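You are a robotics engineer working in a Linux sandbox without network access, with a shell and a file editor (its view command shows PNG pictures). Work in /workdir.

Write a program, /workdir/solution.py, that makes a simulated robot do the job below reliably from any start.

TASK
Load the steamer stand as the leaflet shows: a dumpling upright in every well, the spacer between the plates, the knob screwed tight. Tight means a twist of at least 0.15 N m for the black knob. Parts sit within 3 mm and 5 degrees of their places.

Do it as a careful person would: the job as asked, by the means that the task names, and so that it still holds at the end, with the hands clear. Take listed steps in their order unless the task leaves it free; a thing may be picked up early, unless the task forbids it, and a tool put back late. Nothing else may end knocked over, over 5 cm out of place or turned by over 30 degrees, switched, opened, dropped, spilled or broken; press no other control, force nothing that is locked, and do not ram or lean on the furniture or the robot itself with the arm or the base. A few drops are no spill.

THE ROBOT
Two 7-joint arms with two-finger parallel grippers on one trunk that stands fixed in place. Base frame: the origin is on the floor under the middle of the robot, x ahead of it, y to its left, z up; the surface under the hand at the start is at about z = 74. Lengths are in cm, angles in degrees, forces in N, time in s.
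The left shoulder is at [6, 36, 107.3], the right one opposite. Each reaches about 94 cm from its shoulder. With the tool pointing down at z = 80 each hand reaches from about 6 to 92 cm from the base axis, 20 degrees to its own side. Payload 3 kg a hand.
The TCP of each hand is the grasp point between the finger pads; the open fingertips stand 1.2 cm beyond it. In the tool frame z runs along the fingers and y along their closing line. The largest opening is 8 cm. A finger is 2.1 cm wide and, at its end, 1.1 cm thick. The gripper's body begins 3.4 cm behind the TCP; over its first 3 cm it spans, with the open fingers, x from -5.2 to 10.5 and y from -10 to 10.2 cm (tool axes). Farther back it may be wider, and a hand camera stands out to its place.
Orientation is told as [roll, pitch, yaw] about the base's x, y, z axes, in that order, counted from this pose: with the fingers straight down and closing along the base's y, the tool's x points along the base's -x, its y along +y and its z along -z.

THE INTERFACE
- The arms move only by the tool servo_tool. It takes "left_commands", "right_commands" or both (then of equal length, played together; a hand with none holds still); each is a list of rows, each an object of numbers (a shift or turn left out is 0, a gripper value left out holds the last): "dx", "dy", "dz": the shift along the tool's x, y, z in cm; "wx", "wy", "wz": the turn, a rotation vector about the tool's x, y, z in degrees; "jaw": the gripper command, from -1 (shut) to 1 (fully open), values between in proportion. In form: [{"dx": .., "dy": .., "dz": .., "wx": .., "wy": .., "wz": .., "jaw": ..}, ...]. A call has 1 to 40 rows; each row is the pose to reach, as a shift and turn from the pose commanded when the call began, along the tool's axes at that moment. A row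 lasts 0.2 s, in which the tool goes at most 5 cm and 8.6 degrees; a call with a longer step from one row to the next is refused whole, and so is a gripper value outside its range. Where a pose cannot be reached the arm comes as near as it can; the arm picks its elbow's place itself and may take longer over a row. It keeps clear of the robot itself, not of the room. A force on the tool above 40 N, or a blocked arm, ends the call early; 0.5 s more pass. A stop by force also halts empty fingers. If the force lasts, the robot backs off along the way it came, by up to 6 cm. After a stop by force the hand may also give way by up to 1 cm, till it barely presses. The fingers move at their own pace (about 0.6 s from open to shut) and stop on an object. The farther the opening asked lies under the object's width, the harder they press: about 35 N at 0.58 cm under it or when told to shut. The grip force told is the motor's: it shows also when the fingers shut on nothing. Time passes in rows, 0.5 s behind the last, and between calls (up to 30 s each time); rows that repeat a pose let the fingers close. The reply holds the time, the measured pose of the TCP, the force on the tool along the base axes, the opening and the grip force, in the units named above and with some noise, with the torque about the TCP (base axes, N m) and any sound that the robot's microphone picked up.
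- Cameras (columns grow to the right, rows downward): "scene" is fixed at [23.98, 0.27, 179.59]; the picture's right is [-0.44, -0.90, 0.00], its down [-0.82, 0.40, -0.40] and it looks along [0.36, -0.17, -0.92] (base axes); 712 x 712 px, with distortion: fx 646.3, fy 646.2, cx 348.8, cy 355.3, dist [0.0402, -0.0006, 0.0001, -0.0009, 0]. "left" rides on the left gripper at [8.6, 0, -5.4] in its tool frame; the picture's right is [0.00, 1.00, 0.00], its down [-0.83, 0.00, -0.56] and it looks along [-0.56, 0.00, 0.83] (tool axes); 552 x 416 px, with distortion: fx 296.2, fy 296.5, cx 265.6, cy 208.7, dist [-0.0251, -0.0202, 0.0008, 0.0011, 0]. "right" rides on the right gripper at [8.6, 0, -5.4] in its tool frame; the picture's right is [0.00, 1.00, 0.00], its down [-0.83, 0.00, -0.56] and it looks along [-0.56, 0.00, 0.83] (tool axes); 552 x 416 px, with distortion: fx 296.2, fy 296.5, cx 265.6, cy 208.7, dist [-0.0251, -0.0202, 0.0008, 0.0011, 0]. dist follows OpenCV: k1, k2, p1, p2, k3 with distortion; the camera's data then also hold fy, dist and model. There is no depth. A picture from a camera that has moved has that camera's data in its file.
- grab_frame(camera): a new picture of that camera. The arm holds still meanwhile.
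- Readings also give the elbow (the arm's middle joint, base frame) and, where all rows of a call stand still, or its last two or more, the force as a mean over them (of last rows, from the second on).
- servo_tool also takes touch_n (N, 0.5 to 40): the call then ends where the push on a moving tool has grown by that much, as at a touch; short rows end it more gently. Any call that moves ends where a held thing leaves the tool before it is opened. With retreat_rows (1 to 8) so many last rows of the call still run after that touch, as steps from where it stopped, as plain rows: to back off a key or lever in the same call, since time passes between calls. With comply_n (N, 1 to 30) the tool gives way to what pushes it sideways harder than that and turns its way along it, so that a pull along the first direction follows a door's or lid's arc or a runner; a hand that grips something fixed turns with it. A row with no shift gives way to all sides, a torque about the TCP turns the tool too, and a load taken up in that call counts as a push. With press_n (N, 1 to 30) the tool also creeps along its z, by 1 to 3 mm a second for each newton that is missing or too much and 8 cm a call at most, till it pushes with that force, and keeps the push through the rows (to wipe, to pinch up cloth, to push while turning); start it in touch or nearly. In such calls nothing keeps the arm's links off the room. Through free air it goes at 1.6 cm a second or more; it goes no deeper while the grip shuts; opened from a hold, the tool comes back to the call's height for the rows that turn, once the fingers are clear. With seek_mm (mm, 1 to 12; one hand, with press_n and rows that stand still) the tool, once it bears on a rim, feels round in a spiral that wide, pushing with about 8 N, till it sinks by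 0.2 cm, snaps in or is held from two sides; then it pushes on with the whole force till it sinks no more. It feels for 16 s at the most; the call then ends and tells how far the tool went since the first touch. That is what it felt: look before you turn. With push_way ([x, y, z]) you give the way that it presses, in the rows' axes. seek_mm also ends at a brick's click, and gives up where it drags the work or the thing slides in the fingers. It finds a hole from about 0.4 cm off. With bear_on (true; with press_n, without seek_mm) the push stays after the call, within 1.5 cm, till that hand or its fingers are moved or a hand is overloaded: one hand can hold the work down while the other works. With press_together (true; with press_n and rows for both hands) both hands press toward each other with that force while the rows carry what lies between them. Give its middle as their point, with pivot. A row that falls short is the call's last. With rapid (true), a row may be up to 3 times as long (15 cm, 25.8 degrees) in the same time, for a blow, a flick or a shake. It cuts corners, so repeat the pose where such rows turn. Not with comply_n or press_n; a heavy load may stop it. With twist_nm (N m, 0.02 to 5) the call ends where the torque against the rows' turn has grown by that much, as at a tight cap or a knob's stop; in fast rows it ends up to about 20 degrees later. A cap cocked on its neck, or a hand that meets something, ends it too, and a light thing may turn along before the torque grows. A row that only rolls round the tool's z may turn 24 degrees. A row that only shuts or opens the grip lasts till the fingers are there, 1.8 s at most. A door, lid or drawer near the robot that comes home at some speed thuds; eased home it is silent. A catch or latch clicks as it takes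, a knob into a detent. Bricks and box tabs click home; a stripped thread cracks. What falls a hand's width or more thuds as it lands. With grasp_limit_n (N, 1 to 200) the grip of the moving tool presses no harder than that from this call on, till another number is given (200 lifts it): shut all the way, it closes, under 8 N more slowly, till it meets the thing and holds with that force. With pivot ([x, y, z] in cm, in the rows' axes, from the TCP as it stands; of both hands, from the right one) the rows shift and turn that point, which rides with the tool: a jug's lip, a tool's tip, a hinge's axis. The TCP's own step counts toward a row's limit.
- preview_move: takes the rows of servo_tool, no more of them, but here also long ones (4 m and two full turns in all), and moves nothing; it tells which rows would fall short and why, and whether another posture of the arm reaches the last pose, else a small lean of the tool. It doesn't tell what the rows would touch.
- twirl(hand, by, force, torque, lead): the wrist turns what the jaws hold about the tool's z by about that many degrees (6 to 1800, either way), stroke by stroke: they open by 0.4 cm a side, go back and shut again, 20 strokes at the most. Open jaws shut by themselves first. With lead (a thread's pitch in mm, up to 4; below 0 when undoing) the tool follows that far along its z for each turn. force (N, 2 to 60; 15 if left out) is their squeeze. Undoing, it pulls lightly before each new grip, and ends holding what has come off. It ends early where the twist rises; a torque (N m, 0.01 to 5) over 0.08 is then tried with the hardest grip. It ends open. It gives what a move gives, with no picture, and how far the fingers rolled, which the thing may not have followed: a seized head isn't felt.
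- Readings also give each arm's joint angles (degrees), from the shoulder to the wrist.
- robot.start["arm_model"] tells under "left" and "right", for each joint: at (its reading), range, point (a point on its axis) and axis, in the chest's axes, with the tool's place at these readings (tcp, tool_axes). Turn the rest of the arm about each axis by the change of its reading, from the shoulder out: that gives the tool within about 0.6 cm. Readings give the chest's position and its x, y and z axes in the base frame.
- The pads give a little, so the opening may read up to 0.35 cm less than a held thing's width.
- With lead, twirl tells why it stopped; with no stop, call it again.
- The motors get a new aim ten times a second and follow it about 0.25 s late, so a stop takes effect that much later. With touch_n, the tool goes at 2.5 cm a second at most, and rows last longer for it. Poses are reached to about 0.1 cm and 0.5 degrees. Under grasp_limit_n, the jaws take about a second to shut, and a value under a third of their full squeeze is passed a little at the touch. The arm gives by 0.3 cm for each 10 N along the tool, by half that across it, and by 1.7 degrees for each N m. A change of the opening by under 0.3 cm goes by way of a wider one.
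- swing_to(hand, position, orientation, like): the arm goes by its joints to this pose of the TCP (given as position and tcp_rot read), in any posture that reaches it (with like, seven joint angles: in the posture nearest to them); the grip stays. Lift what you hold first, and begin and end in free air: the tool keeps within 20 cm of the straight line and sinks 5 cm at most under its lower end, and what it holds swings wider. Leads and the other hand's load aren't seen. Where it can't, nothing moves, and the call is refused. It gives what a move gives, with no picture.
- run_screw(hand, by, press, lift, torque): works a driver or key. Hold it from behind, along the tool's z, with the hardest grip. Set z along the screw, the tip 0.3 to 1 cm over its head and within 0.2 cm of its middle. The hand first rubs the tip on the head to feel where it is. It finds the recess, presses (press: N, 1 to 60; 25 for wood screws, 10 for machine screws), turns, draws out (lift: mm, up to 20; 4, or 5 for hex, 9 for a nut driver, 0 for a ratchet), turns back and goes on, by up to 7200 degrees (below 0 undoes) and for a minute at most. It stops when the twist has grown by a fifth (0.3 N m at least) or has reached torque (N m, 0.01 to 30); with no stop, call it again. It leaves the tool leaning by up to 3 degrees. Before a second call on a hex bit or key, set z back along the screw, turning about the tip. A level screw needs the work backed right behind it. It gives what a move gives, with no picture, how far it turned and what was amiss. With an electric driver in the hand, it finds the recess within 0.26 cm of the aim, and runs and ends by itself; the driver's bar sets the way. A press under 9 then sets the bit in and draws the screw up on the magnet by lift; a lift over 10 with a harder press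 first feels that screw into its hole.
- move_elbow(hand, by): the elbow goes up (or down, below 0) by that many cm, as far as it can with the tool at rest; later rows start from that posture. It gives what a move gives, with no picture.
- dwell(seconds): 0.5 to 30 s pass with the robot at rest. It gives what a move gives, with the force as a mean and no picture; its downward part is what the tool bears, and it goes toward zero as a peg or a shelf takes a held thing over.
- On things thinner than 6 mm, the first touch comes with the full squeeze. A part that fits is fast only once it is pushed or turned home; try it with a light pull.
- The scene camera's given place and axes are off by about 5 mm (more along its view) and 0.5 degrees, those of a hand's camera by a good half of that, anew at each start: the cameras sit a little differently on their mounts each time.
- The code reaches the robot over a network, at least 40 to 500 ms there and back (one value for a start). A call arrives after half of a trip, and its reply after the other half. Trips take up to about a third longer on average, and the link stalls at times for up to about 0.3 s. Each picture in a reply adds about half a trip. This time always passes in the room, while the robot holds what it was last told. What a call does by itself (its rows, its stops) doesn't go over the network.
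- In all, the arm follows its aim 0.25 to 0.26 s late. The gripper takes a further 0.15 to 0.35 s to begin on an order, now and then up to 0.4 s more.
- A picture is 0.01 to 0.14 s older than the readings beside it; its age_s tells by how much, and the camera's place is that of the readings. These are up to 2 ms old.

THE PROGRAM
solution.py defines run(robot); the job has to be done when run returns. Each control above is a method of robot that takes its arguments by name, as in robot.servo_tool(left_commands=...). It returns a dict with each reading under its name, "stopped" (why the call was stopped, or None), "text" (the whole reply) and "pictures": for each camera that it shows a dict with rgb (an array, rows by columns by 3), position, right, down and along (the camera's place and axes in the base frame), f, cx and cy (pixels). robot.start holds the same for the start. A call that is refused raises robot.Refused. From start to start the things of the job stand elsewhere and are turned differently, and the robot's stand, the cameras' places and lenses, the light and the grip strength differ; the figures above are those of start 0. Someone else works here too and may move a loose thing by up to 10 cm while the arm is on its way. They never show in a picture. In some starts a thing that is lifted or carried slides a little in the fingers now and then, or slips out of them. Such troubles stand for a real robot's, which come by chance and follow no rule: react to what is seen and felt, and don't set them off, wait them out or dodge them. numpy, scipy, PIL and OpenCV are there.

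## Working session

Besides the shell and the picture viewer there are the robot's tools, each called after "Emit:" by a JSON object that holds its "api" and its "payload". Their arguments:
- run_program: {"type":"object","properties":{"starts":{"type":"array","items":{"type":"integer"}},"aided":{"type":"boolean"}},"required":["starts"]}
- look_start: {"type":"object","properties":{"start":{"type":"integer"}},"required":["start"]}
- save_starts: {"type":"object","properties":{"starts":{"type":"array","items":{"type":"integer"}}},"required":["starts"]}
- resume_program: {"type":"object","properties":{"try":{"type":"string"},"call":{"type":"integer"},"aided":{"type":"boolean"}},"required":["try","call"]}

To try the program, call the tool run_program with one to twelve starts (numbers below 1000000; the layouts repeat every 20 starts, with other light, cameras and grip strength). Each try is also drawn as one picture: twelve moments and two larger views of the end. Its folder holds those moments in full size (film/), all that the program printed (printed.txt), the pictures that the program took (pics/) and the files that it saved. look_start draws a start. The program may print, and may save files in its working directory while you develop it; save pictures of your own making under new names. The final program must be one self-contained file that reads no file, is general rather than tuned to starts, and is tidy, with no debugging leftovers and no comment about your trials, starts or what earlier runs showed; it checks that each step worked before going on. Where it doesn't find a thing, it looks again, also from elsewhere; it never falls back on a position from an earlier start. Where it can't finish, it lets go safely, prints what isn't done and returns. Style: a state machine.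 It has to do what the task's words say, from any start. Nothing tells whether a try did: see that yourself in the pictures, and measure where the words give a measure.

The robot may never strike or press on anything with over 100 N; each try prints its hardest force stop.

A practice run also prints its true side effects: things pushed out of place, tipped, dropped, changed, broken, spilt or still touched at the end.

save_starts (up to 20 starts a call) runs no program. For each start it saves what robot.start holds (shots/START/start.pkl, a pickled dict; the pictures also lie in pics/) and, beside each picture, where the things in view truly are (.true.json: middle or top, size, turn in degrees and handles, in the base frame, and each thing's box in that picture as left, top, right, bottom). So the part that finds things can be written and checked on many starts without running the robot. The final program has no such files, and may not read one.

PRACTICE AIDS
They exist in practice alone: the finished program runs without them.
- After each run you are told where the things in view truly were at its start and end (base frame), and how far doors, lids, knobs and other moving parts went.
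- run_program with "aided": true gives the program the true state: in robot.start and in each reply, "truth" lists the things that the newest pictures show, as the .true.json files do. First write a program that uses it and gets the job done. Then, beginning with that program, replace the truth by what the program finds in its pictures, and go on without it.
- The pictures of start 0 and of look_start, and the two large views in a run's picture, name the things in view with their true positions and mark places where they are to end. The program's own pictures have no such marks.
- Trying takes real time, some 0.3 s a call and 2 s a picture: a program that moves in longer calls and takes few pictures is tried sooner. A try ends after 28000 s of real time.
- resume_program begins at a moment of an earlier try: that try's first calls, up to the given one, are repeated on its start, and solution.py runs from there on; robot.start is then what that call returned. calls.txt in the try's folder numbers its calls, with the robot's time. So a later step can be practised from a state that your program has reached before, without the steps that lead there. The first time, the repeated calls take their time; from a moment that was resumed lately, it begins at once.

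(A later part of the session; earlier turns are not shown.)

```bash
cd /workdir; cat src/p1_model.py src/p3_arm.py
```

```text
"""Loads the steamer stand in the leaflet's order: lower plate, three dumplings, spacer,
upper plate staggered by 60 degrees, three dumplings, knob.

Lengths are in cm, angles in degrees and forces in N. A pose is [x, y, z, yaw, pitch, roll]
of the middle of a part's underside; a plate has a well toward its yaw. A hand's attitude is
its yaw and its tilt about the closing line; with a positive tilt the wrist leans toward the yaw.
"""
from contextlib import suppress
from dataclasses import dataclass, field, replace
from itertools import islice, permutations, product

import cv2
import numpy as np
from scipy import ndimage
from scipy.spatial.transform import Rotation

UP = np.array([0.0, 0.0, 1.0])
FLAT = np.array([1.0, 1.0, 0.0])

# Heights over the board that the stand is on.
TABLE_GUESS = 74.5
TIER_SEATS = (2.2, 8.0)
SPACER_SEAT = 5.8
SPACER_RELEASE = 7.7
KNOB_SEAT = 11.6
KNOB_GRIP = 14.0
STUD_TOP = 12.8
TRAVEL = 17.5
PARKED = 28

BOARD_SIZE = (35, 86)
WELL_CIRCLE = 4.6
WELL_FLOOR = 0.3
STAGGER = 60
STROKE = 260
SEATED_NM = 0.09
TIGHT_NM = (0.22, 0.19, 0.17)  # asked for in successive goes; all lie over the leaflet's 0.15
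STRETCH_LIMIT = 70.5
NEUTRAL_POSTURE = [0, 10, 0, 115, 0, 55]
MAX_SETBACKS = 40
MAX_STEPS = 300


class Setback(Exception):
    """A step did not work out; its state is tried again after a fresh look."""


def first(options, complaint):
    for option in options:
        return option
    raise Setback(complaint)


# ---------------------------------------------------------------- geometry

def heading(angle):
    return np.array([np.cos(np.radians(angle)), np.sin(np.radians(angle)), 0.0])


def bearing(vector):
    return np.degrees(np.arctan2(vector[1], vector[0]))


def span(a, b):
    """The level distance between two places."""
    return np.hypot(a[0] - b[0], a[1] - b[1])


def wrap(angle, period=360):
    return (angle + period / 2) % period - period / 2


def attitude(yaw, tilt, roll=0.0):
    """The tool's axes, as columns in the base frame."""
    return Rotation.from_euler('xyz', [roll, tilt, yaw], degrees=True).as_matrix() @ np.diag([-1.0, 1.0, -1.0])


def upright(place, yaw=0.0):
    return np.r_[place[:3], yaw, 0.0, 0.0]


def turn_of(pose):
    return Rotation.from_euler('zyx', pose[3:6], degrees=True)


def placed(points, pose):
    return turn_of(pose).apply(points) + pose[:3]


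def solid(*profile, at=(0, 0, 0)):
    """Points on a convex solid of revolution, given by (radius, height) pairs."""
    circle = np.array([heading(angle) for angle in range(0, 360, 5)])
    return np.vstack([circle * radius + UP * height for radius, height in profile]) + at


def balls(size, height, circle=0.0, count=1):
    """Spheres [x, y, z, radius] in a ring; they stand in for a thing when moves are planned."""
    return np.array([np.r_[heading(360 * k / count) * circle + UP * height, size] for k in range(count)])


# ---------------------------------------------------------------- the parts

@dataclass(frozen=True, eq=False)
class Kind:
    name: str
    colour: str      # its class in View.colours
    radius: float
    waist: float     # the height at which it is widest
    shape: tuple     # convex pieces whose outlines show in a picture
    body: np.ndarray
    width: float     # between the pads
    gape: float      # the opening for taking it
    squeeze: float
    fingertips: float  # the height that the fingers reach down to
    tilts: tuple     # of the hand, best first
    rests: tuple = ()  # the leans at which it may come to lie after a fall
    foot: float = 0    # the radius that it stands on
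    lean: float = 0
    period: float = 180  # of the yaws that are alike to the hand

    def grip_height(self, tilt):
        tilt = np.radians(tilt)
        return self.fingertips + 1.2 * np.cos(tilt) + 1.05 * abs(np.sin(tilt))

    def lying(self, lean):
        """The same thing fallen over toward its yaw, its waist over its place."""
        points = np.vstack(self.shape + (solid((self.foot, 0)),)) - UP * self.waist
        points = Rotation.from_euler('y', lean, degrees=True).apply(points)
        return replace(self, shape=(points - UP * points[:, 2].min(),), fingertips=0.4, rests=(), lean=lean)


@dataclass(eq=False)
class Part:
    kind: Kind
    pose: np.ndarray
    views: list = field(default_factory=list)  # taken on the way down to it

    def body(self):
        return self.kind.body + np.r_[self.pose[:3], 0]


WELLS = tuple(solid((2.84, 1.3), at=WELL_CIRCLE * heading(a)) for a in (0, 120, 240))
VENTS = tuple(solid((0.18, 1.25), at=out * heading(a) + side * heading(a + 90))
              for a in (60, 180, 300) for out, side in ((6.25, 0), (5.425, 0.476), (5.425, -0.476)))

STAND = Kind('stand', 'grey', 5.8, 0.3, (solid((5.79, 0.33)),),
             np.vstack([balls(0.8, 0, 5, 16)] + [balls(0.4, z) for z in np.arange(12.4, 1, -0.5)]),
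             0.8, 3.0, 200, 12.0, (0, -10, -20, 15))
PLATE = Kind('plate', 'grey', 8.0, 1.3, (solid((8.0, 1.25)),) + WELLS + VENTS,
             np.vstack([balls(0.7, 0.6, 7.3, 30), balls(0.7, 0.6, 5, 15), balls(1.2, 2.6)]),
             2.0, 4.0, 200, 1.6, (0, -8, -14, -20, 15, 30, 45), period=120)
DUMPLING = Kind('dumpling', 'pale', 1.85, 1.4,
                (solid((1.0, 0), (1.6, 0.45), (1.83, 0.95), (1.86, 1.35), (1.68, 1.95), (1.2, 2.6), (0.1, 3.9)),),
                np.vstack([balls(1.9, 1.4), balls(0.8, 3.1)]),
                3.55, 6.0, 6, 0.5, (0, 8, -8, 15, -15, 22, -20, 30, 45), rests=(49, 100, 124))
ON_PLATE = replace(DUMPLING, gape=5.4, fingertips=1.15, rests=())  # the fingers stay over the wells' rims
SPACER = Kind('spacer', 'brass', 1.1, 1.1,
              (solid((1.07, 0), (1.07, 2.2)), solid((1.07, 2.2)), solid((0.45, 2.2))),
              balls(1.5, 1.1), 2.1, 4.2, 12, 1.0, (0, -8, -14, -20, 15, 25), rests=(90,))
KNOB = Kind('knob', 'dark', 1.6, 1.9, (solid((1.55, 1.25), (1.55, 2.55), (0.8, 2.85)),),
            balls(1.8, 1.7), 3.05, 5.0, 200, 0.9, (0, -8, -14, -20, 15, 30), rests=(63, 90, 180), foot=0.75)

# The lower plate goes down with the hand leaning, so that the rod passes between palm and camera.
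ROD_TILT = 52
RIGHTING_TILTS = (-24, -20, -10, 0, 10, 22, 32, 42, 53)


# ---------------------------------------------------------------- the arms

class Arm:
    """One arm with its gripper and camera. Moves are counted from the measured pose."""

    def __init__(self, robot, readings, name):
        self.robot, self.readings, self.name = robot, readings, name
        self.side = 1 if name == 'left' else -1
        joint = robot.start['arm_model'][name]['point'][0]
        self.shoulder = np.array(readings['chest position']) + np.array(joint) @ np.array(readings['chest axes'])
        self.mount = np.zeros(6)
        self.wood = None
        self.load = None

    def read(self, key):
        return self.readings[f'{self.name}_{key}']

    @property
    def position(self):
        return np.array(self.read('position'))

    @property
    def axes(self):
        roll, tilt, yaw = self.read('tcp_rot')
        return attitude(yaw, tilt, roll)

    @property
    def tilt(self):
        return self.read('tcp_rot')[1]

    @property
    def yaw(self):
        """The yaw, counted on past half a turn as far as the wrist is wound."""
        wound = self.outward(self.position) + self.side * self.read('joint angles')[6]
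        return wound + wrap(self.read('tcp_rot')[2] - wound)

    @property
    def twisted(self):
        """Whether shoulder and upper arm are wound against each other, which costs reach."""
        return abs(self.read('joint angles')[2]) > 55

    def outward(self, place):
        return bearing(place[:3] - self.shoulder)

    def yaws(self, place):
        """The yaws that the wrist can take over a place, in rising order."""
        return np.sort(self.outward(place) + self.side * np.arange(-170, 101, 10))

    def stretch(self, position, axes):
        """How far the wrist is from the shoulder with the tool in this pose."""
        wrist = position - 20.7 * axes[:, 2] - self.shoulder
        along = wrist @ axes[:, 2]
        return np.hypot(along, np.sqrt(max(wrist @ wrist - along ** 2, 0)) - 8.8)

    def within_reach(self, position, axes, limit=STRETCH_LIMIT):
        while self.stretch(position, axes) > limit and span(position, self.shoulder) > 30:
            position = position - 0.2 * heading(self.outward(position))
        return position

    def servo(self, rows, **options):
        """Plays rows; tells whether they were stopped."""
        reply = self.robot.servo_tool(**{f'{self.name}_commands': rows}, **options)
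        self.readings.update(reply)
        if self.load and ('left the tool' in (reply['stopped'] or '') or self.read('finger_force') < 1.5
                          or self.read('opening') < self.load.width - 0.7):
            kind, self.load = self.load, None
            raise Setback(f'the {kind.name} slipped out of the fingers')
        return bool(reply['stopped'])

    def follow(self, path, **options):
        position, axes = self.position, self.axes
        steps = [np.r_[(goal - position) @ axes, Rotation.from_matrix(axes.T @ turn).as_rotvec(degrees=True)]
                 for goal, turn in path]
        return self.servo([dict(zip(('dx', 'dy', 'dz', 'wx', 'wy', 'wz'), map(float, step))) for step in steps],
                          **options)

    def go(self, position, yaw=None, tilt=None, step=4.0, **options):
        """Moves through free air, on a line that is drawn in toward the shoulder where it is out of reach."""
        start, start_turn = self.position, np.array([self.yaw, self.tilt])
        turn = np.array([self.yaw if yaw is None else yaw, self.tilt if tilt is None else tilt]) - start_turn
        count = int(max(1, np.ceil(np.linalg.norm(position - start) / step), np.ceil(np.linalg.norm(turn) / 7)))
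        path = []
        for share in np.minimum(np.arange(1, count + 3) / count, 1):
            axes = attitude(*start_turn + share * turn)
            path.append((self.within_reach(start + share * (position - start), axes, STRETCH_LIMIT + 0.5), axes))
        for part in np.array_split(np.arange(len(path)), np.ceil(len(path) / 22)):
            if self.follow([path[k] for k in part], **options) or np.linalg.norm(self.position - path[part[-1]][0]) > 2:
                raise Setback(f'the {self.name} hand did not get through: {self.readings["stopped"]}')

    def untwist(self):
        with suppress(self.robot.Refused):
            self.readings.update(self.robot.swing_to(
                hand=self.name, position=self.read('position'), orientation=self.read('tcp_rot'),
                like=NEUTRAL_POSTURE + [self.read('joint angles')[6]]))

    def settle(self, goal, offset=(0, 0, 0), tolerance=0.06):
        """Brings a point of the tool frame to a goal nearby, closer than one move does."""
        for _ in range(4):
            error = goal - self.position - self.axes @ offset
            if np.hypot(*error[:2]) < tolerance and abs(error[2]) < 0.15:
                return
            count = int(np.ceil(np.linalg.norm(error) / 0.5))
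            self.follow([(self.position + 0.85 * error * min(k / count, 1), self.axes) for k in range(1, count + 2)],
                        touch_n=8)
        if np.linalg.norm(goal - self.position - self.axes @ offset) > 0.4:
            raise Setback(f'the {self.name} hand does not come to its place')

    def slide(self, rise, step, **options):
        """Moves straight up or down; tells whether it was stopped on the way."""
        count = int(np.clip(np.ceil(abs(rise) / step), 1, 40))
        return self.follow([(self.position + UP * rise * k / count, self.axes) for k in range(1, count + 1)], **options)

    def seek(self):
        """Presses down lightly and feels round until the load drops in."""
        self.servo([{}] * 3, press_n=3, seek_mm=6, push_way=(-UP @ self.axes).tolist())

    def roll(self, angle, pace=22, wait=0, **options):
        """Turns about the tool's axis, clockwise from above, after some still rows; tells whether it was stopped."""
        count = int(max(1, np.ceil(abs(angle) / pace)))
        shares = np.clip(np.arange(1 - wait, count + 3) / count, 0, 1)
        return self.servo([{'wz': float(angle * share)} for share in shares], **options)

    def open(self, width):
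        self.load = None
        if abs(self.read('opening') - width) > 0.2:
            self.servo([{'jaw': width / 4 - 1}])

    def grip(self, kind):
        self.servo([{'jaw': -1}], grasp_limit_n=kind.squeeze)
        if abs(self.read('opening') - kind.width) > 0.45:
            self.open(kind.gape)
            raise Setback(f'the fingers did not close on the {kind.name}')
        self.load = kind

    def look(self):
        picture = self.robot.grab_frame(camera=self.name)['pictures'][self.name]
        return View(picture, self.mount, self.wood, self.read('opening'), self.load not in (None, PLATE))


def hand_boxes(opening):
    """Fingers, palm, marker, camera bracket and wrist as boxes in the tool frame: lower and upper corners."""
    gap = opening / 2
    boxes = np.array([[-1.05, gap, -1.0, 1.05, gap + 1.3, 1.2], [-1.05, -gap - 1.3, -1.0, 1.05, -gap, 1.2],
                      [-1.3, gap, -3.4, 1.3, gap + 3, -1.0], [-1.3, -gap - 3, -3.4, 1.3, -gap, -1.0],
                      [-3.2, -10.2, -11, 3.2, 10.2, -3.37], [-5.2, -2, -11, -3, 2, -4.5],
                      [3, -2.2, -11, 4.4, 2.2, -5.9], [3, -0.7, -11, 10.5, 0.7, -7],
                      [7.5, -1.4, -11, 10.5, 1.4, -3.4],
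                      [-4.3, -3.5, -11, 4.3, 3.5, -6.2], [-5.5, -5.5, -30, 5.5, 5.5, -9.5]])
    return boxes[:, :3], boxes[:, 3:]


def strain(arm, position, yaw, tilt, opening, obstacles):
    """How awkward a pose of the hand is; infinite where it is out of reach or touches an obstacle."""
    axes = attitude(yaw, tilt)
    stretch = max(arm.stretch(position, axes), arm.stretch(position + 6 * UP, axes))
    lower, upper = hand_boxes(opening)
    near = obstacles[np.linalg.norm(obstacles[:, :3] - position, axis=1) < 36]
    middles = ((near[:, :3] - position) @ axes)[:, None]
    gaps = np.linalg.norm(np.maximum(np.maximum(lower - middles, middles - upper), 0), axis=2) - near[:, 3:]
    gap = gaps.min(initial=3.0)
    lean = -axes[:, 2] * FLAT
    inward, across = max(-lean @ heading(arm.outward(position)), 0), max(-arm.side * lean[1], 0)
    if stretch > STRETCH_LIMIT or gap < 0.25 or inward > 0.38:
        return np.inf
    wound = abs(arm.side * (yaw - arm.outward(position)) + 20)
    return max(1 / gap - 0.7, 0) + 0.2 * max(stretch - 66, 0) + 0.3 * (wound / 140) ** 2 + 0.6 * (inward + across)
```

```bash
cd /workdir; sed -n 1,420p src/p4_job.py
```

```text
# ---------------------------------------------------------------- the job

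# Ahead of the table's middle, to the hand's own side, and the yaw toward that side.
SURVEY_STATIONS = ((0, 26, 0), (12, 26, 0), (-10, 26, 0), (4, 19, 0), (4, 36, 0), (8, 22, -150))
# Yaw from the outward direction, tilt, and the stand's place ahead of and beside the hand.
CALIBRATION_VIEWS = ((0, 0, 0, 0), (-80, 0, 4, -8), (-80, 22, -5, 8), (0, -10, 12, 0), (80, 22, -5, -8), (80, 0, 4, 8))
ON_ROD = (1, 1, 0.1, 0, 1, 1)
LOOSELY_ON_ROD = (1, 1, 1, 0, 3, 3)
ALONG_ROD = (0.1, 0.1, 1, 0, 0, 0)


class Job:
    """The state machine: each state is a method that checks its own outcome and returns the next state."""

    def __init__(self, robot):
        readings = dict(robot.start)
        self.left, self.right = self.arms = Arm(robot, readings, 'left'), Arm(robot, readings, 'right')
        self.level = TABLE_GUESS
        self.stand = None     # its place on the board
        self.tiers = []       # the yaws of the plates on it
        self.filled = set()   # (tier, well) of the dumplings in it
        self.spacer_on = self.knob_on = self.tight = False
        self.goes = 0         # at tightening
        self.loose = []       # the parts that are still on the board
        self.suspect = None   # a part that may be lying on its side
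        self.fallen = []      # places of toppled parts that are left until there is more room
        self.blocked = None   # the place of a part that the stand keeps the hands from
        self.scenery = None   # spheres on the outline of whatever else stands on the table
        self.board = None     # its corners
        self.origin = None    # where the carried part can be put back
        self.offset = None    # of the carried part's underside, in the tool frame
        self.turn = None      # of the carried part, from the hand's yaw
        self.tilt = None      # of the hand when the carried part is upright
        self.setbacks = 0
        self.pending = None   # the state to go on with once all is in order

    # ------------------------------------------------------------ what is where

    def top(self):
        """The uppermost of stand and plates."""
        if not self.tiers:
            return Part(STAND, upright(self.stand))
        return Part(PLATE, upright(self.stand + UP * TIER_SEATS[len(self.tiers) - 1], self.tiers[-1]))

    def well(self, tier, well):
        return self.stand + WELL_CIRCLE * heading(self.tiers[tier] + 120 * well) + UP * (TIER_SEATS[tier] + WELL_FLOOR)

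    def wanted(self):
        return {PLATE: 2 - len(self.tiers), KNOB: 1 - self.knob_on, SPACER: 1 - self.spacer_on,
                DUMPLING: 6 - len(self.filled)}

    def empty_wells(self, wells):
        if wells:
            self.filled -= wells
            self.pending = self.dumplings

    def on_board(self, kind):
        return [part for part in self.loose if part.kind is kind]

    def has_fallen(self, part):
        return any(span(part.pose, place) < 1.5 for place in self.fallen)

    def obstacles(self, place):
        """Spheres for all that the hand must keep clear of while it works on a part at this place."""
        parts = self.loose + [Part(DUMPLING, self.well(*well)) for well in self.filled]
        parts += [Part(PLATE, self.stand + UP * seat) for seat in TIER_SEATS[:len(self.tiers)]]
        if span(place, self.stand) > 1.2:
            parts += [Part(STAND, self.stand)] + [Part(SPACER, self.stand + UP * SPACER_SEAT)] * self.spacer_on
            parts += [Part(KNOB, self.stand + UP * KNOB_SEAT)] * self.knob_on
        bodies = [self.scenery]
        for part in parts:
            if np.linalg.norm(part.pose[:3] - place[:3]) > 1.5:
                bears = part.kind is PLATE and span(place, part.pose) < PLATE.radius + 0.4 and 0.2 < place[2] - part.pose[2] < 1.5
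                bodies.append(part.body()[-1:] if bears else part.body())
        return np.vstack(bodies)

    def margin(self, place):
        """How far a place is inside the board's edge."""
        return cv2.pointPolygonTest(self.board, (float(place[0]), float(place[1])), True)

    def board_spots(self, near):
        """Places well inside the board's edge, the nearest first."""
        cells = grid(near, 30, 40)[::3, ::3].reshape(-1, 2)
        cells = cells[np.argsort(np.linalg.norm(cells - near[:2], axis=1))]
        return (np.r_[cell, self.level] for cell in cells if self.margin(cell) > 6.5)

    def free_spots(self, part, room, arm, reach):
        """Places within an arm's reach where a part would have this room round it, the nearest first."""
        others = [other for other in self.loose + [self.top()] if other is not part]
        return (spot for spot in self.board_spots(part.pose) if span(spot, arm.shoulder) < reach
                and all(span(spot, other.pose) > other.kind.radius + room for other in others))

    def suits_stand(self, place, spare=0.0):
        """Whether both hands reach the stand at this place and have room between it and the loose parts."""
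        gaps = [span(place, part.pose) - PLATE.radius - part.kind.radius - (1 if part.kind is PLATE else 3)
                for part in self.loose]
        return min(gaps + [76.5 - span(place, arm.shoulder) for arm in self.arms]) > spare

    # ------------------------------------------------------------ looking

    def look_over_table(self):
        """Finds the stand and the parts still to be loaded, from as many places as that takes."""
        middle = 55 if self.stand is None else self.stand[0] - 3
        cells, views = grid((middle + 12, 0), 42, 68), []
        for ahead, aside, yaw in SURVEY_STATIONS:
            for arm in self.arms:
                arm.open(8)
                arm.go(np.array([middle + ahead, arm.side * aside, self.level + 38]), arm.side * yaw, 10)
                views.append(arm.look())
                if arm.wood is None:
                    arm.wood = views[-1].wood = views[-1].wood_tone(cells, self.level)
            if self.scenery is None:
                self.board = find_board(views, cells, self.level)
            complete = self.take_stock(views, cells)
            if complete and (self.scenery is not None or len(views) > 2):
                break
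        for arm in self.arms:
            self.park(arm)
        if self.stand is None:
            raise Setback('the stand is not in view')
        if self.scenery is None:
            self.map_scenery(views, cells)

    def take_stock(self, views, cells):
        """Takes the best spots of each kind for the parts; tells whether all are there."""
        def spots(kind, height, covers=()):
            found = [spot for view in views for spot in view.spots(kind, cells, height, covers)]
            return [place for score, place in sorted(found, key=lambda spot: -spot[0])
                    if score > 0.6 and self.margin(place) > -1]

        top = self.top() if self.tiers else Part(STAND, UP * self.level)
        places = [place for place in spots(top.kind, top.pose[2]) if not self.tiers or span(place, self.stand) < 12]
        if places and (not self.tiers or span(places[0], self.stand) > 5):
            self.stand = places[0] * FLAT + UP * self.level
        elif self.stand is None:
            return False
        stack = [(self.stand + UP * (seat + height), radius) for seat in TIER_SEATS[:len(self.tiers)]
                 for height, radius in ((PLATE.waist, PLATE.radius + 0.2), (3, 6.3))]
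        self.loose = []
        for kind, count in self.wanted().items():
            for place in spots(kind, self.level, stack) if count else ():
                apart = all(span(place, part.pose) > kind.radius + part.kind.radius - 1
                            for part in self.loose + [self.top()])
                if apart and len(self.on_board(kind)) < count:
                    self.loose.append(Part(kind, upright(place)))
        return bool(places) and len(self.loose) == sum(self.wanted().values())

    def map_scenery(self, views, cells):
        """Whatever stands on the table besides the parts counts as a tall obstacle."""
        masks = [view.colours(cells, self.level) for view in views]
        seen, ground, blue = (np.any([mask[name] for mask in masks], axis=0) for name in ('seen', 'ground', 'blue'))
        table = cv2.fillConvexPoly(np.zeros(ground.shape, np.uint8), cv2.convexHull(cv2.findNonZero(np.uint8(ground))), 1)
        other = ring_mean(seen & ~ground & (blue | (table > 0)), 0, 1.25) > 0.95
        for part in self.loose + [self.top()]:
            other &= np.linalg.norm(cells - part.pose[:2], axis=2) > part.kind.radius + 2
        outlines = cv2.findContours(np.uint8(other), cv2.RETR_EXTERNAL, cv2.CHAIN_APPROX_NONE)[0]
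        self.scenery = np.array([[*cells[row, column], self.level + height, 2.2]
                                 for outline in outlines if len(outline) > 40
                                 for column, row in outline[::8, 0] for height in range(1, 27, 3)]).reshape(-1, 4)

    def sight(self, arm, part):
        """Measures a part on the board that was only spotted from afar."""
        view, kind = arm.look(), part.kind
        spots = view.spots(kind, grid(part.pose, kind.radius + 5, kind.radius + 5), self.level)
        guesses = [place for _, place in spots if span(place, part.pose) < 2.5] + [part.pose]
        pose, score = max((measure(view, kind, upright(guess)) for guess in guesses), key=lambda found: found[1])
        if score < 0.38:
            raise Setback(f'the {kind.name} is not where it was')
        part.pose, part.views = pose, [view]

    def sight_stack(self, view):
        """Measures the stand's place and its top plate's yaw; returns how far it is from where it was thought to be."""
        top = self.top()
        pose = search(view, top, ON_ROD if self.tiers else ON_BOARD)
        if pose is None and len(self.on_board(PLATE)) < self.wanted()[PLATE]:
            pose = search(view, Part(PLATE, upright(self.stand + UP * TIER_SEATS[len(self.tiers)])), ON_ROD)
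            if pose is not None:
                self.tiers.append(pose[3])
        if pose is None:
            raise Setback('the stand is not where it was')
        self.stand = pose[:3] * FLAT + UP * self.level
        if self.tiers:
            self.tiers[-1] += wrap(pose[3] - self.tiers[-1], 120)
        return span(pose, top.pose)

    def circle(self, arm, place, back=0, tilt=0):
        """Views of a place from three sides."""
        self.use(arm).open(8)
        views = []
        for yaw in arm.outward(place) + np.array([-80, 0, 80]):
            self.travel(arm, place[:3] - back * heading(yaw), yaw, tilt, extra=0.4 * (place[2] - self.level) - 1)
            views.append(arm.look())
        return views

    def view_stack(self, arm):
        """Looks down on the stand, from another side after each setback, until it is at rest; returns that view."""
        self.use(arm)
        for _ in range(5):
            yaw = arm.yaw if span(arm.position, self.stand) < 7 else arm.outward(self.stand) + wrap(45 * self.setbacks, 135)
            self.travel(arm, self.stand + heading(yaw), yaw, 10, extra=3 * len(self.tiers))
            view = arm.look()
            if self.sight_stack(view) < 0.2:
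                return view
        raise Setback('the stand does not come to rest')

    def sits_on_rod(self, view, kind, seat):
        pose, score = measure(view, kind, upright(self.stand + UP * seat), ALONG_ROD)
        return bool(score > 0.68 and abs(pose[2] - self.level - seat) < 0.5)

    def watch_stand(self, watcher, before=None):
        """The stand's pose as the other hand sees it, which must be where it was before."""
        top = self.top()
        pose, score = measure(watcher.look(), top.kind, top.pose)
        if score < 0.4 or span(pose, top.pose) > 0.6 or (before is not None and span(pose, before) > 0.15):
            raise Setback('the stand has moved')
        return pose

    def plate_in_hand(self, arm, offset, turn):
        """Measures the carried plate, given about how it is held; returns its offset and turn in the tool frame."""
        angles = Rotation.from_matrix(arm.axes @ turn).as_euler('zyx', degrees=True)
        pose, score = measure(arm.look(), PLATE, np.r_[arm.position + arm.axes @ offset, angles], LOOSELY_ON_ROD)
        if score < 0.5:
            raise Setback('the plate has slid in the fingers')
        return (pose[:3] - arm.position) @ arm.axes, arm.axes.T @ turn_of(pose).as_matrix()

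    # ------------------------------------------------------------ moving

    def rise(self, arm):
        if arm.position[2] < self.level + TRAVEL - 1:
            arm.go(arm.position * FLAT + UP * (self.level + TRAVEL), step=2.5)

    def travel(self, arm, place, yaw, tilt, extra=0.0):
        """Goes over a place, high enough to carry anything over the stand."""
        self.rise(arm)
        place = place[:3] * FLAT + UP * self.level
        arm.go(place + UP * (TRAVEL + extra), yaw, tilt, step=3 if arm.load else 4)
        if arm.twisted and not arm.load:
            arm.go(place + UP * PARKED)
            arm.untwist()
            arm.go(place + UP * (TRAVEL + extra), yaw, tilt)

    def park(self, arm):
        place = arm.shoulder * FLAT + [53, arm.side * 15, self.level + PARKED]
        if np.linalg.norm(arm.position - place) > 2:
            self.rise(arm)
            arm.go(place, 0, 0)
        if arm.twisted:
            arm.untwist()

    def other(self, arm):
        return self.right if arm is self.left else self.left

    def use(self, arm):
        """Takes the other arm out of this one's way."""
        self.park(self.other(arm))
        return arm

    def arms_for(self, place):
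        """Both arms, first the one on that place's side of the stand."""
        return self.arms if place[1] > self.stand[1] else self.arms[::-1]

    def grip_point(self, kind, place, yaw, tilt):
        return place[:3] + UP * kind.grip_height(tilt) + heading(yaw) * 0.2 * (tilt == ROD_TILT)

    def strains(self, arm, kind, place, tilt, yaws):
        obstacles = self.obstacles(place)
        return np.array([strain(arm, self.grip_point(kind, place, yaw, tilt), yaw, tilt, kind.gape, obstacles)
                         for yaw in yaws])

    def plan(self, arm, part, goal, tilts):
        """The yaw to take a part with and a tilt that also serves at the goal, or None. The goal may name a yaw."""
        best, least = None, np.inf
        here, there = arm.yaws(part.pose), arm.yaws(goal)
        turns = there - here[:, None]
        detours = abs(turns) / 1000
        if self.setbacks:  # each new attempt favours another side
            detours += 0.15 * np.cos(np.radians(here[:, None] + 100 * self.setbacks))
        if len(goal) > 3:
            detours[abs(wrap(part.pose[3] + turns - goal[3], part.kind.period)) > 5] = np.inf
        for rank, tilt in enumerate(tilts):
            total = self.strains(arm, part.kind, part.pose, tilt, here) + 0.08 * rank
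            total += (self.strains(arm, part.kind, goal, tilt, there) + detours).min(axis=1)
            if total.min() < least:
                best, least = (here[total.argmin()], tilt), total.min()
        return best

    def best_yaw(self, arm, goal, yaws=None):
        """The yaw to put the carried part down with."""
        yaws = arm.yaws(goal) if yaws is None else yaws
        if len(goal) > 3:
            yaws = yaws[abs(wrap(yaws + self.turn - goal[3], arm.load.period)) < 6.5]
        total = self.strains(arm, arm.load, goal, self.tilt, yaws) + abs(yaws - arm.yaw) / 1000
        if not np.isfinite(total).any():
            raise Setback(f'the hand has no room to put the {arm.load.name} in its place')
        return yaws[total.argmin()]

    def aim(self, goal, yaw):
        """Where the TCP is when the carried part stands at the goal."""
        return goal[:3] - attitude(yaw, self.tilt) @ self.offset

    def load_place(self, arm):
        return arm.position + arm.axes @ self.offset

    def load_height(self, arm):
        return self.load_place(arm)[2] - self.level

    # ------------------------------------------------------------ handling

    def hover(self, arm, part, yaw, tilt):
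        self.use(arm).open(part.kind.gape)
        if span(arm.position, part.pose) > 2 or abs(arm.tilt - tilt) + abs(arm.yaw - yaw) > 5:
            self.travel(arm, part.pose, yaw, tilt)
        arm.go(self.grip_point(part.kind, part.pose, yaw, tilt) + 5 * UP, yaw, tilt, step=2.5)

    def straddle(self, arm, part, yaw, tilt):
        point = self.grip_point(part.kind, part.pose, yaw, tilt)
        arm.go(point, yaw, tilt, step=1, touch_n=5)
        arm.settle(point, tolerance=0.1)

    def close_on(self, arm, part, tilt):
        arm.grip(part.kind)
        self.origin, self.turn, self.tilt = part.pose[:3], part.pose[3] - arm.yaw, tilt
        self.offset = (part.pose[:3] - arm.position) @ arm.axes * [1, 0, 1]
        self.loose = [other for other in self.loose if span(other.pose, part.pose) > 1.5]

    def grasp(self, arm, part, yaw, tilt):
        """Closes the fingers on a measured part, looking twice on the way down that it stays put and stands upright."""
        kind = part.kind
        slack = ON_ROD if kind is PLATE and span(part.pose, self.stand) < 1 else ON_BOARD
        self.hover(arm, part, yaw, tilt)
        above = arm.look()
        pose, score = measure(above, kind, part.pose, slack)
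        if score < 0.33 or span(pose, part.pose) > 0.8:
            raise Setback(f'the {kind.name} has moved')
        part.pose = pose
        self.straddle(arm, part, yaw, tilt)
        close = arm.look()
        if kind.rests and toppled(part.views + [above, close], kind, pose):
            self.suspect = part
            raise Setback(f'the {kind.name} does not stand upright')
        again, score = measure(close, kind, pose, slack)
        if score < 0.3 or span(again, pose) > 0.6:
            raise Setback(f'the {kind.name} is not between the fingers')
        self.close_on(arm, part, tilt)

    def grip_in_place(self, *parts):
        """The first of these parts that a hand can take where it is: arm, part, yaw and tilt."""
        for part in parts:
            for arm in self.arms_for(part.pose):
                grip = self.plan(arm, part, part.pose[:3], part.kind.tilts)
                if grip:
                    return (arm, part, *grip)
        if PLATE.radius < span(parts[0].pose, self.stand) < 22:
            self.blocked = parts[0].pose
        raise Setback(f'no hand can get at the {parts[0].kind.name}')

    def take(self, arm, part, goal, tilts):
        """Measures a part on the board and grasps it so that it can go to the goal; tells whether there is a way."""
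        grip = self.plan(arm, part, goal[:3], tilts)
        if grip:
            self.use(arm).open(part.kind.gape)
            self.travel(arm, part.pose, grip[0], min(grip[1], 15))
            self.sight(arm, part)
            grip = self.plan(arm, part, goal, tilts)
        if grip:
            self.grasp(arm, part, *grip)
        return bool(grip)

    def fetch(self, kind, goal, tilts):
        """Takes the handiest part of this kind and returns the arm. Where none is handy, one is first moved."""
        def rank(part):
            centre = self.arms_for(part.pose)[0].shoulder if kind is PLATE else self.stand
            return self.has_fallen(part), span(part.pose, centre)

        parts = sorted(self.on_board(kind), key=rank)
        if not parts:
            raise Setback(f'no {kind.name} is in view')
        for choice, part in product((0, 1), parts):
            arm = self.arms_for(part.pose)[choice]
            if self.take(arm, part, goal, tilts):
                return arm
        arm, part, _, _ = self.grip_in_place(*parts)
        spots = (spot for room in (max(kind.radius + 2, 7), kind.radius + 2)
                 for spot in self.free_spots(part, room, arm, 66))
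        spot = first(spots, f'no place is free for the {kind.name}')
        goal = upright(spot, part.pose[3] + 40) if kind is PLATE else spot
        if not self.take(arm, part, goal, kind.tilts):
            raise Setback(f'the hand cannot get at the {kind.name}')
        self.set_down(arm, goal)
        raise Setback(f'the {kind.name} had to be brought to a better place first')

    def set_down(self, arm, spot):
        if arm.load is STAND:
            arm.slide(0.7 if span(spot, self.origin) < 6 else 4.5, 0.7)
            arm.go(self.aim(spot, arm.yaw) * FLAT + UP * arm.position[2], step=1)
            self.stand = spot
        else:
            yaw = self.best_yaw(arm, spot)
            self.travel(arm, self.aim(spot, yaw), yaw, self.tilt)
            arm.go(self.aim(spot, yaw) + 3 * UP, step=2, touch_n=6)
        self.lower_and_let_go(arm, spot[2])

    def lower_and_let_go(self, arm, height):
        for _ in range(2):
            arm.slide(height - self.load_place(arm)[2] - 0.8, 0.2, touch_n=2)
            if self.load_place(arm)[2] < height + 0.5:
                break
        self.let_go(arm)

    def let_go(self, arm):
        arm.open(arm.load.gape)
        self.rise(arm)

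    def carry_to(self, arm, goal_of, yaws=None):
        """Carries a small part over its goal, looking until the stand is found at rest."""
        for _ in range(5):
            yaw = self.best_yaw(arm, goal_of(), yaws)
            self.travel(arm, self.aim(goal_of(), yaw), yaw, self.tilt)
```

```bash
cd /workdir; sed -n 421,790p src/p4_job.py
```

```text
            if self.sight_stack(arm.look()) < 0.5:
                return
        raise Setback('the stand does not come to rest')

    def touch_stud(self, arm, depth):
        """Lowers the carried part over the stud until it is this deep or meets something."""
        arm.settle(self.stand + UP * (STUD_TOP + 1.1), self.offset)
        arm.slide(-1.1 - depth, 0.15, touch_n=3)

    def thread(self, arm, seat):
        """Brings the carried part's bore over the rod, feeling round if it meets the stud's end."""
        self.touch_stud(arm, 1.8)
        if self.load_height(arm) > STUD_TOP - 1.2:
            arm.seek()
        if self.load_height(arm) > STUD_TOP - 1.2:
            raise Setback(f'the {arm.load.name} does not go onto the rod')
        self.origin = self.stand + UP * seat

    def over_well(self, kind, well):
        """Where a dumpling is let go: as deep in its well as the fingers get."""
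        return self.well(*well) + UP * (ON_PLATE.fingertips - kind.fingertips)

    def seat_dumpling(self, arm, well):
        goal = self.over_well(arm.load, well)
        if self.load_place(arm)[2] > goal[2] + 3:
            arm.go(self.aim(goal, arm.yaw) + 2.2 * UP, step=2, touch_n=4)
        arm.settle(goal + 0.8 * UP, self.offset)
        if arm.slide(goal[2] - self.load_place(arm)[2], 0.15, touch_n=1.2):
            arm.slide(0.1, 0.1)
        self.filled.add(well)
        self.let_go(arm)

    def rockings(self, arm, part):
        """Ways to turn a toppled part up far enough not to fall back: cost, arm, yaw, tilts before and after."""
        lean, yaws = np.radians(part.kind.lean), arm.yaws(part.pose)
        strains = np.array([self.strains(arm, part.kind, part.pose, tilt, yaws) for tilt in RIGHTING_TILTS])
        for (i, before), (j, after) in permutations(enumerate(RIGHTING_TILTS), 2):
            turn, askew = np.radians(after - before), np.radians(part.pose[3] - yaws)
            leans = np.degrees(np.arccos(np.cos(lean) * np.cos(turn) - np.sin(lean) * np.sin(turn) * np.cos(askew)))
            for yaw, cost, left in zip(yaws, strains[min(i, j):max(i, j) + 1].max(axis=0), leans):
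                if np.isfinite(cost) and left < max(part.kind.lean - 70, 22):
                    yield cost + left / 15, arm, yaw, before, after

    def set_aside(self, arm, part):
        """Puts the carried part down nearby, so that the hand has room to rock it lengthwise."""
        options = []
        for spot in islice(self.free_spots(part, 5.5, arm, 72), 0, None, 13):
            yaws = arm.yaws(spot)
            costs = np.max([self.strains(arm, part.kind, spot, tilt, yaws) for tilt in RIGHTING_TILTS[::4]], axis=0)
            costs = ndimage.gaussian_filter1d(np.minimum(costs, 10), 0.7)
            options.append((costs.min() + span(spot, part.pose) / 20, upright(spot, yaws[costs.argmin()])))
        _, goal = first(sorted(options, key=lambda option: option[0]), f'no place is free for the {part.kind.name}')
        self.origin = goal[:3]
        self.set_down(arm, goal)

    def mount_plate(self, tilts, wells_toward):
        """Puts a plate on the rod with a well toward a direction. The other hand watches the stand meanwhile."""
        seat = TIER_SEATS[len(self.tiers)]
        goal = upright(self.stand + UP * seat, wells_toward)
        arm = self.fetch(PLATE, goal, tilts)
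        turn = arm.axes.T @ turn_of(upright(self.origin, arm.yaw + self.turn)).as_matrix()
        taken, turn = self.plate_in_hand(arm, self.offset, turn)
        yaw = self.best_yaw(arm, goal)
        self.rise(arm)

        watcher = self.other(arm)
        watcher.go(self.stand + 28 * heading(100 * watcher.side) + 22 * UP, -80 * watcher.side, -15)
        watched = self.watch_stand(watcher)
        self.travel(arm, self.aim(self.stand, yaw), yaw, self.tilt)
        now, turn = self.plate_in_hand(arm, taken, turn)
        self.offset = self.offset + now - taken
        axes = arm.axes @ turn
        self.tilt = arm.tilt - np.degrees(np.arcsin(axes[:, 2] @ heading(yaw)))
        yaw = arm.yaw - wrap(bearing(axes[:, 0]) - wells_toward, 120)
        arm.go(self.aim(self.stand + UP * (STUD_TOP + 1.3), yaw), yaw, self.tilt)
        self.watch_stand(watcher, watched)

        self.thread(arm, seat)
        self.tiers.append(wells_toward)
        arm.slide(seat + 0.9 - self.load_height(arm), 0.4, touch_n=6)
        self.lower_and_let_go(arm, self.level + seat)
        self.park(watcher)

    def check_top_plate(self):
        view = self.view_stack(self.left)
        pose, _ = measure(view, PLATE, self.top().pose, LOOSELY_ON_ROD)
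        if abs(pose[2] - self.top().pose[2]) > 0.5:
            raise Setback('the plate is not on its seat')

    def grip_knob(self):
        """Grips the knob on the stud with the wrist wound back; returns the arm."""
        arm = self.use(self.left)
        yaw = arm.yaws(self.stand)[-1]
        arm.open(KNOB.gape)
        if span(arm.position, self.stand) < 1.5 and abs(arm.tilt) < 3:
            arm.slide(self.level + KNOB_GRIP + 1.5 - arm.position[2], 1)
            arm.roll(arm.yaw - yaw)
        else:
            self.travel(arm, self.stand, yaw, 0)
        if self.sight_stack(arm.look()) > 1:
            raise Setback('the stand has moved')
        arm.go(self.stand + UP * KNOB_GRIP, yaw, 0, step=1, touch_n=5)
        arm.settle(self.stand + UP * KNOB_GRIP, tolerance=0.1)
        arm.grip(KNOB)
        arm.load = None
        return arm

    def clear_hands(self):
        """Puts back what is held and takes both hands away."""
        for arm in sorted(self.arms, key=lambda arm: arm.load is not None):
            if arm.load is STAND or (arm.load and span(self.load_place(arm), self.origin) < 1):
                self.lower_and_let_go(arm, self.origin[2])
            elif arm.load:
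                self.set_down(arm, self.origin)
            elif arm.position[2] < self.level + TRAVEL - 1 and arm.read('opening') < 5:
                arm.open(max(arm.read('opening') + 1, 4))
            self.park(arm)

    # ------------------------------------------------------------ the states

    def begin(self):
        for arm in self.arms:
            self.park(arm)
        self.look_over_table()
        return self.calibrate

    def calibrate(self):
        """Finds how each hand's camera sits on its mount, and the board's height, from views of the stand."""
        levels = []
        for arm in (self.right, self.left):
            self.use(arm).open(8)
            views = []
            for turn, tilt, ahead, aside in CALIBRATION_VIEWS:
                yaw = arm.outward(self.stand) + turn
                self.travel(arm, self.stand - ahead * heading(yaw) - aside * heading(yaw + 90), yaw, tilt, extra=1)
                arm.slide(0, 1)
                views.append(arm.look())
                places = [place for _, place in views[-1].spots(STAND, grid(self.stand, 10, 10), self.level)]
                if not places or span(places[0], self.stand) > 2.5:
                    raise Setback('the stand has moved')
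            pose, mount, score = fit(views, STAND.shape, upright(self.stand), (2, 2, 2, 0, 0, 0),
                                     (24, 12, 6, 3, 2, 2), MOUNT_SLACK)
            if score < 0.8:
                raise Setback('the views of the stand do not agree')
            levels.append(pose[2])
            arm.mount, self.stand = mount, pose[:3]
        self.level = self.stand[2] = np.mean(levels)
        for part in self.loose:
            part.pose[2] = self.level
        self.pending = self.lower_plate
        return self.make_room

    def make_room(self):
        """Moves the stand a little where it is too far for one hand or too close to another part."""
        self.view_stack(self.left)
        blocked, self.blocked = self.blocked, None
        spot = next((spot for spot in self.board_spots(self.stand) if self.suits_stand(spot, 0.7)
                     and (blocked is None or span(spot, blocked) > span(self.stand, blocked) + 4)), None)
        if spot is None or self.knob_on or (blocked is None and self.suits_stand(self.stand)):
            return self.stand_up if self.suspect else self.gather_strays
        arm, part, yaw, tilt = self.grip_in_place(Part(STAND, upright(self.stand)))
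        self.hover(arm, part, yaw, tilt)
        if self.sight_stack(arm.look()) > 0.5:
            raise Setback('the stand has moved')
        self.straddle(arm, part, yaw, tilt)
        self.close_on(arm, part, tilt)
        self.set_down(arm, spot)
        return self.make_room

    def lower_plate(self):
        if not self.tiers:
            self.view_stack(self.left)
            self.mount_plate((ROD_TILT,), self.right.outward(self.stand) + 60)
        self.check_top_plate()
        return self.dumplings

    def dumplings(self):
        """Puts one more dumpling into the top plate."""
        tier = len(self.tiers) - 1
        for well in [(tier, k) for k in range(3) if (tier, k) not in self.filled][:1]:
            arm = self.fetch(DUMPLING, self.over_well(DUMPLING, well), DUMPLING.tilts)
            self.carry_to(arm, lambda: self.over_well(DUMPLING, well))
            self.seat_dumpling(arm, well)
        return self.check_wells

    def check_wells(self):
        """Sets right a dumpling that is off the middle of its well."""
        view, tier = self.view_stack(self.right), len(self.tiers) - 1
        for well in [well for well in self.filled if well[0] == tier]:
            pose, score = measure(view, ON_PLATE, upright(self.well(*well)), doubt=0.6)
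            if score < 0.45:
                self.empty_wells({well})
                raise Setback('a dumpling does not stand in its well')
            if span(pose, self.well(*well)) > 0.25:
                arm, *grip = self.grip_in_place(Part(ON_PLATE, pose))
                self.grasp(arm, *grip)
                arm.slide(0.8, 0.4)
                self.seat_dumpling(arm, well)
                return self.check_wells
        if len(self.filled) < 3 * len(self.tiers):
            return self.dumplings
        if not tier:
            return self.spacer
        return self.finish if self.tight else self.screw if self.knob_on else self.knob

    def spacer(self):
        self.spacer_on = self.sits_on_rod(self.view_stack(self.right), SPACER, SPACER_SEAT)
        if self.spacer_on:
            return self.upper_plate
        arm = self.fetch(SPACER, self.stand + UP * SPACER_RELEASE, SPACER.tilts)
        self.carry_to(arm, lambda: self.stand + UP * SPACER_RELEASE)
        self.thread(arm, SPACER_RELEASE + 0.8)
        arm.slide(SPACER_RELEASE - self.load_height(arm), 0.4, touch_n=4)
        self.let_go(arm)
        return self.spacer

    def upper_plate(self):
        if len(self.tiers) < 2:
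            self.view_stack(self.left)
            self.mount_plate(PLATE.tilts[:4], self.tiers[0] + STAGGER)
        self.check_top_plate()
        return self.stagger

    def stagger(self):
        """Turns the upper plate until its wells stand between those of the lower one."""
        error = wrap(self.tiers[1] - self.tiers[0] - STAGGER, 120)
        if abs(error) < 2:
            return self.dumplings
        arm, *grip = self.grip_in_place(self.top())
        self.grasp(arm, *grip)
        arm.slide(0.3, 0.3)
        arm.go(arm.position, arm.yaw - error)
        self.lower_and_let_go(arm, self.origin[2])
        return self.upper_plate

    def knob(self):
        """Sets the knob on the stud and turns it until its thread holds against a light pull."""
        arm = self.fetch(KNOB, self.stand + UP * STUD_TOP, (0,))
        self.carry_to(arm, lambda: self.stand + UP * STUD_TOP, arm.yaws(self.stand)[-1:])
        self.touch_stud(arm, 1.0)
        arm.roll(STROKE, press_n=3)
        if not arm.slide(1.0, 0.1, touch_n=5):
            raise Setback('the thread of the knob has not caught')
        self.knob_on = True
        arm.open(KNOB.gape)
        return self.screw

    def screw(self):
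        """One stroke on the knob, which ends early where the knob meets its seat."""
        arm = self.grip_knob()
        seated = arm.roll(STROKE, wait=1, press_n=4, twist_nm=SEATED_NM)
        arm.open(KNOB.gape)
        return self.tighten if seated else self.screw

    def tighten(self):
        """Turns slowly until the torque is reached, pressing down so that the stand does not turn along."""
        arm = self.grip_knob()
        press = min(0.5 * arm.read('finger_force'), 15)
        torque = TIGHT_NM[min(self.goes, len(TIGHT_NM) - 1)]
        self.goes += 1
        if arm.roll(40, pace=2, wait=5, press_n=press, twist_nm=torque) and 'torque grew' in arm.readings['stopped']:
            arm.roll(4, pace=2, press_n=press)
            self.tight = True
        arm.open(KNOB.gape)
        return self.check_knob if self.tight else self.screw

    def check_knob(self):
        if not self.sits_on_rod(self.view_stack(self.left), KNOB, KNOB_SEAT):
            raise Setback('the knob is not on its seat')
        return self.check_wells

    def finish(self):
        self.clear_hands()
        print('The steamer stand is loaded and its knob is tight.')

    def recover(self):
        self.clear_hands()
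        self.look_over_table()
        return self.pending if self.pending in (self.begin, self.calibrate) else self.make_room

    def stand_up(self):
        """Takes a toppled part across its axis and rocks it up. Without room for that, it waits or is moved."""
        kind, guess, self.suspect = self.suspect.kind, self.suspect.pose, None
        places = [part.pose for part in self.on_board(kind) if span(part.pose, guess) < 4]
        place = min(places or [guess], key=lambda pose: span(pose, guess))
        part = toppled(self.circle(self.arms_for(place)[0], place, back=8, tilt=-15), kind, place)
        if not part:
            return self.gather_strays
        ways = [way for arm in self.arms for way in self.rockings(arm, part)]
        if ways:
            _, arm, yaw, before, after = min(ways, key=lambda way: way[0])
            self.grasp(arm, part, yaw, before)
            arm.slide(2, 0.5)
            self.tilt, self.offset = after, -part.kind.grip_height(after) * UP @ attitude(0, after)
            arm.go(arm.position, yaw, after)
            self.lower_and_let_go(arm, self.level)
        elif self.has_fallen(part):
            arm, *grip = self.grip_in_place(part)
            self.grasp(arm, *grip)
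            self.set_aside(arm, part)
            self.fallen.append(self.origin)
        else:
            self.fallen.append(part.pose)
            return self.gather_strays
        self.suspect = Part(kind, upright(self.origin))
        return self.recover

    def gather_strays(self):
        """Looks on the plates for dumplings that have fallen there, and puts them back on the board."""
        short = len(self.on_board(DUMPLING)) < self.wanted()[DUMPLING]
        seated = {well: self.well(*well) for well in self.filled if well[0] == len(self.tiers) - 1}
        unseen = set(seated)
        for plate in [self.top()] * bool(self.tiers) + self.on_board(PLATE) * short:
            strays = []
            for score, place in dumplings_on(self.circle(self.arms_for(plate.pose)[0], plate.pose), plate.pose):
                known = {well for well in unseen if span(place, seated[well]) < 1.5}
                unseen -= known
                if not known and score > (0.3 if short else 0.36):
                    strays.append(Part(ON_PLATE, upright(place)))
            if strays:
                self.loose += strays
                # A stray that is wedged in gets free once its neighbour is taken off.
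                neighbours = [Part(ON_PLATE, upright(place)) for place in seated.values()
                              if span(place, strays[0].pose) < 6]
                arm, part, yaw, tilt = self.grip_in_place(*strays, *neighbours)
                self.hover(arm, part, yaw, tilt)
                self.straddle(arm, part, yaw, tilt)
                self.close_on(arm, part, tilt)
                self.empty_wells({well for well in seated if span(seated[well], part.pose) < 1.5})
                self.set_aside(arm, part)
                self.suspect = Part(DUMPLING, upright(self.origin))
                return self.recover
        self.empty_wells(unseen)
        return self.recover if unseen else self.pending

    def give_up(self):
        for _ in range(3):
            with suppress(Setback, self.left.robot.Refused):
                self.clear_hands()
        missing = [f'{kind.name} ({count})' for kind, count in self.wanted().items() if count]
        print(f'Not done. Still to be loaded: {", ".join(missing) or "nothing"}.',
              'The last check failed.' if self.tight else 'The knob is not tight.')

    def after_setback(self, state, trouble):
        print(f'{state.__name__}: {trouble}')
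        self.setbacks += 1
        if state not in (self.recover, self.make_room, self.stand_up, self.gather_strays):
            self.pending = state
        return self.recover if self.setbacks <= MAX_SETBACKS else self.give_up


def run(robot):
    job = Job(robot)
    state = job.begin
    for _ in range(MAX_STEPS):
        try:
            state = state()
        except (Setback, robot.Refused) as trouble:
            state = job.after_setback(state, trouble)
        if state is None:
            return
    job.give_up()
```

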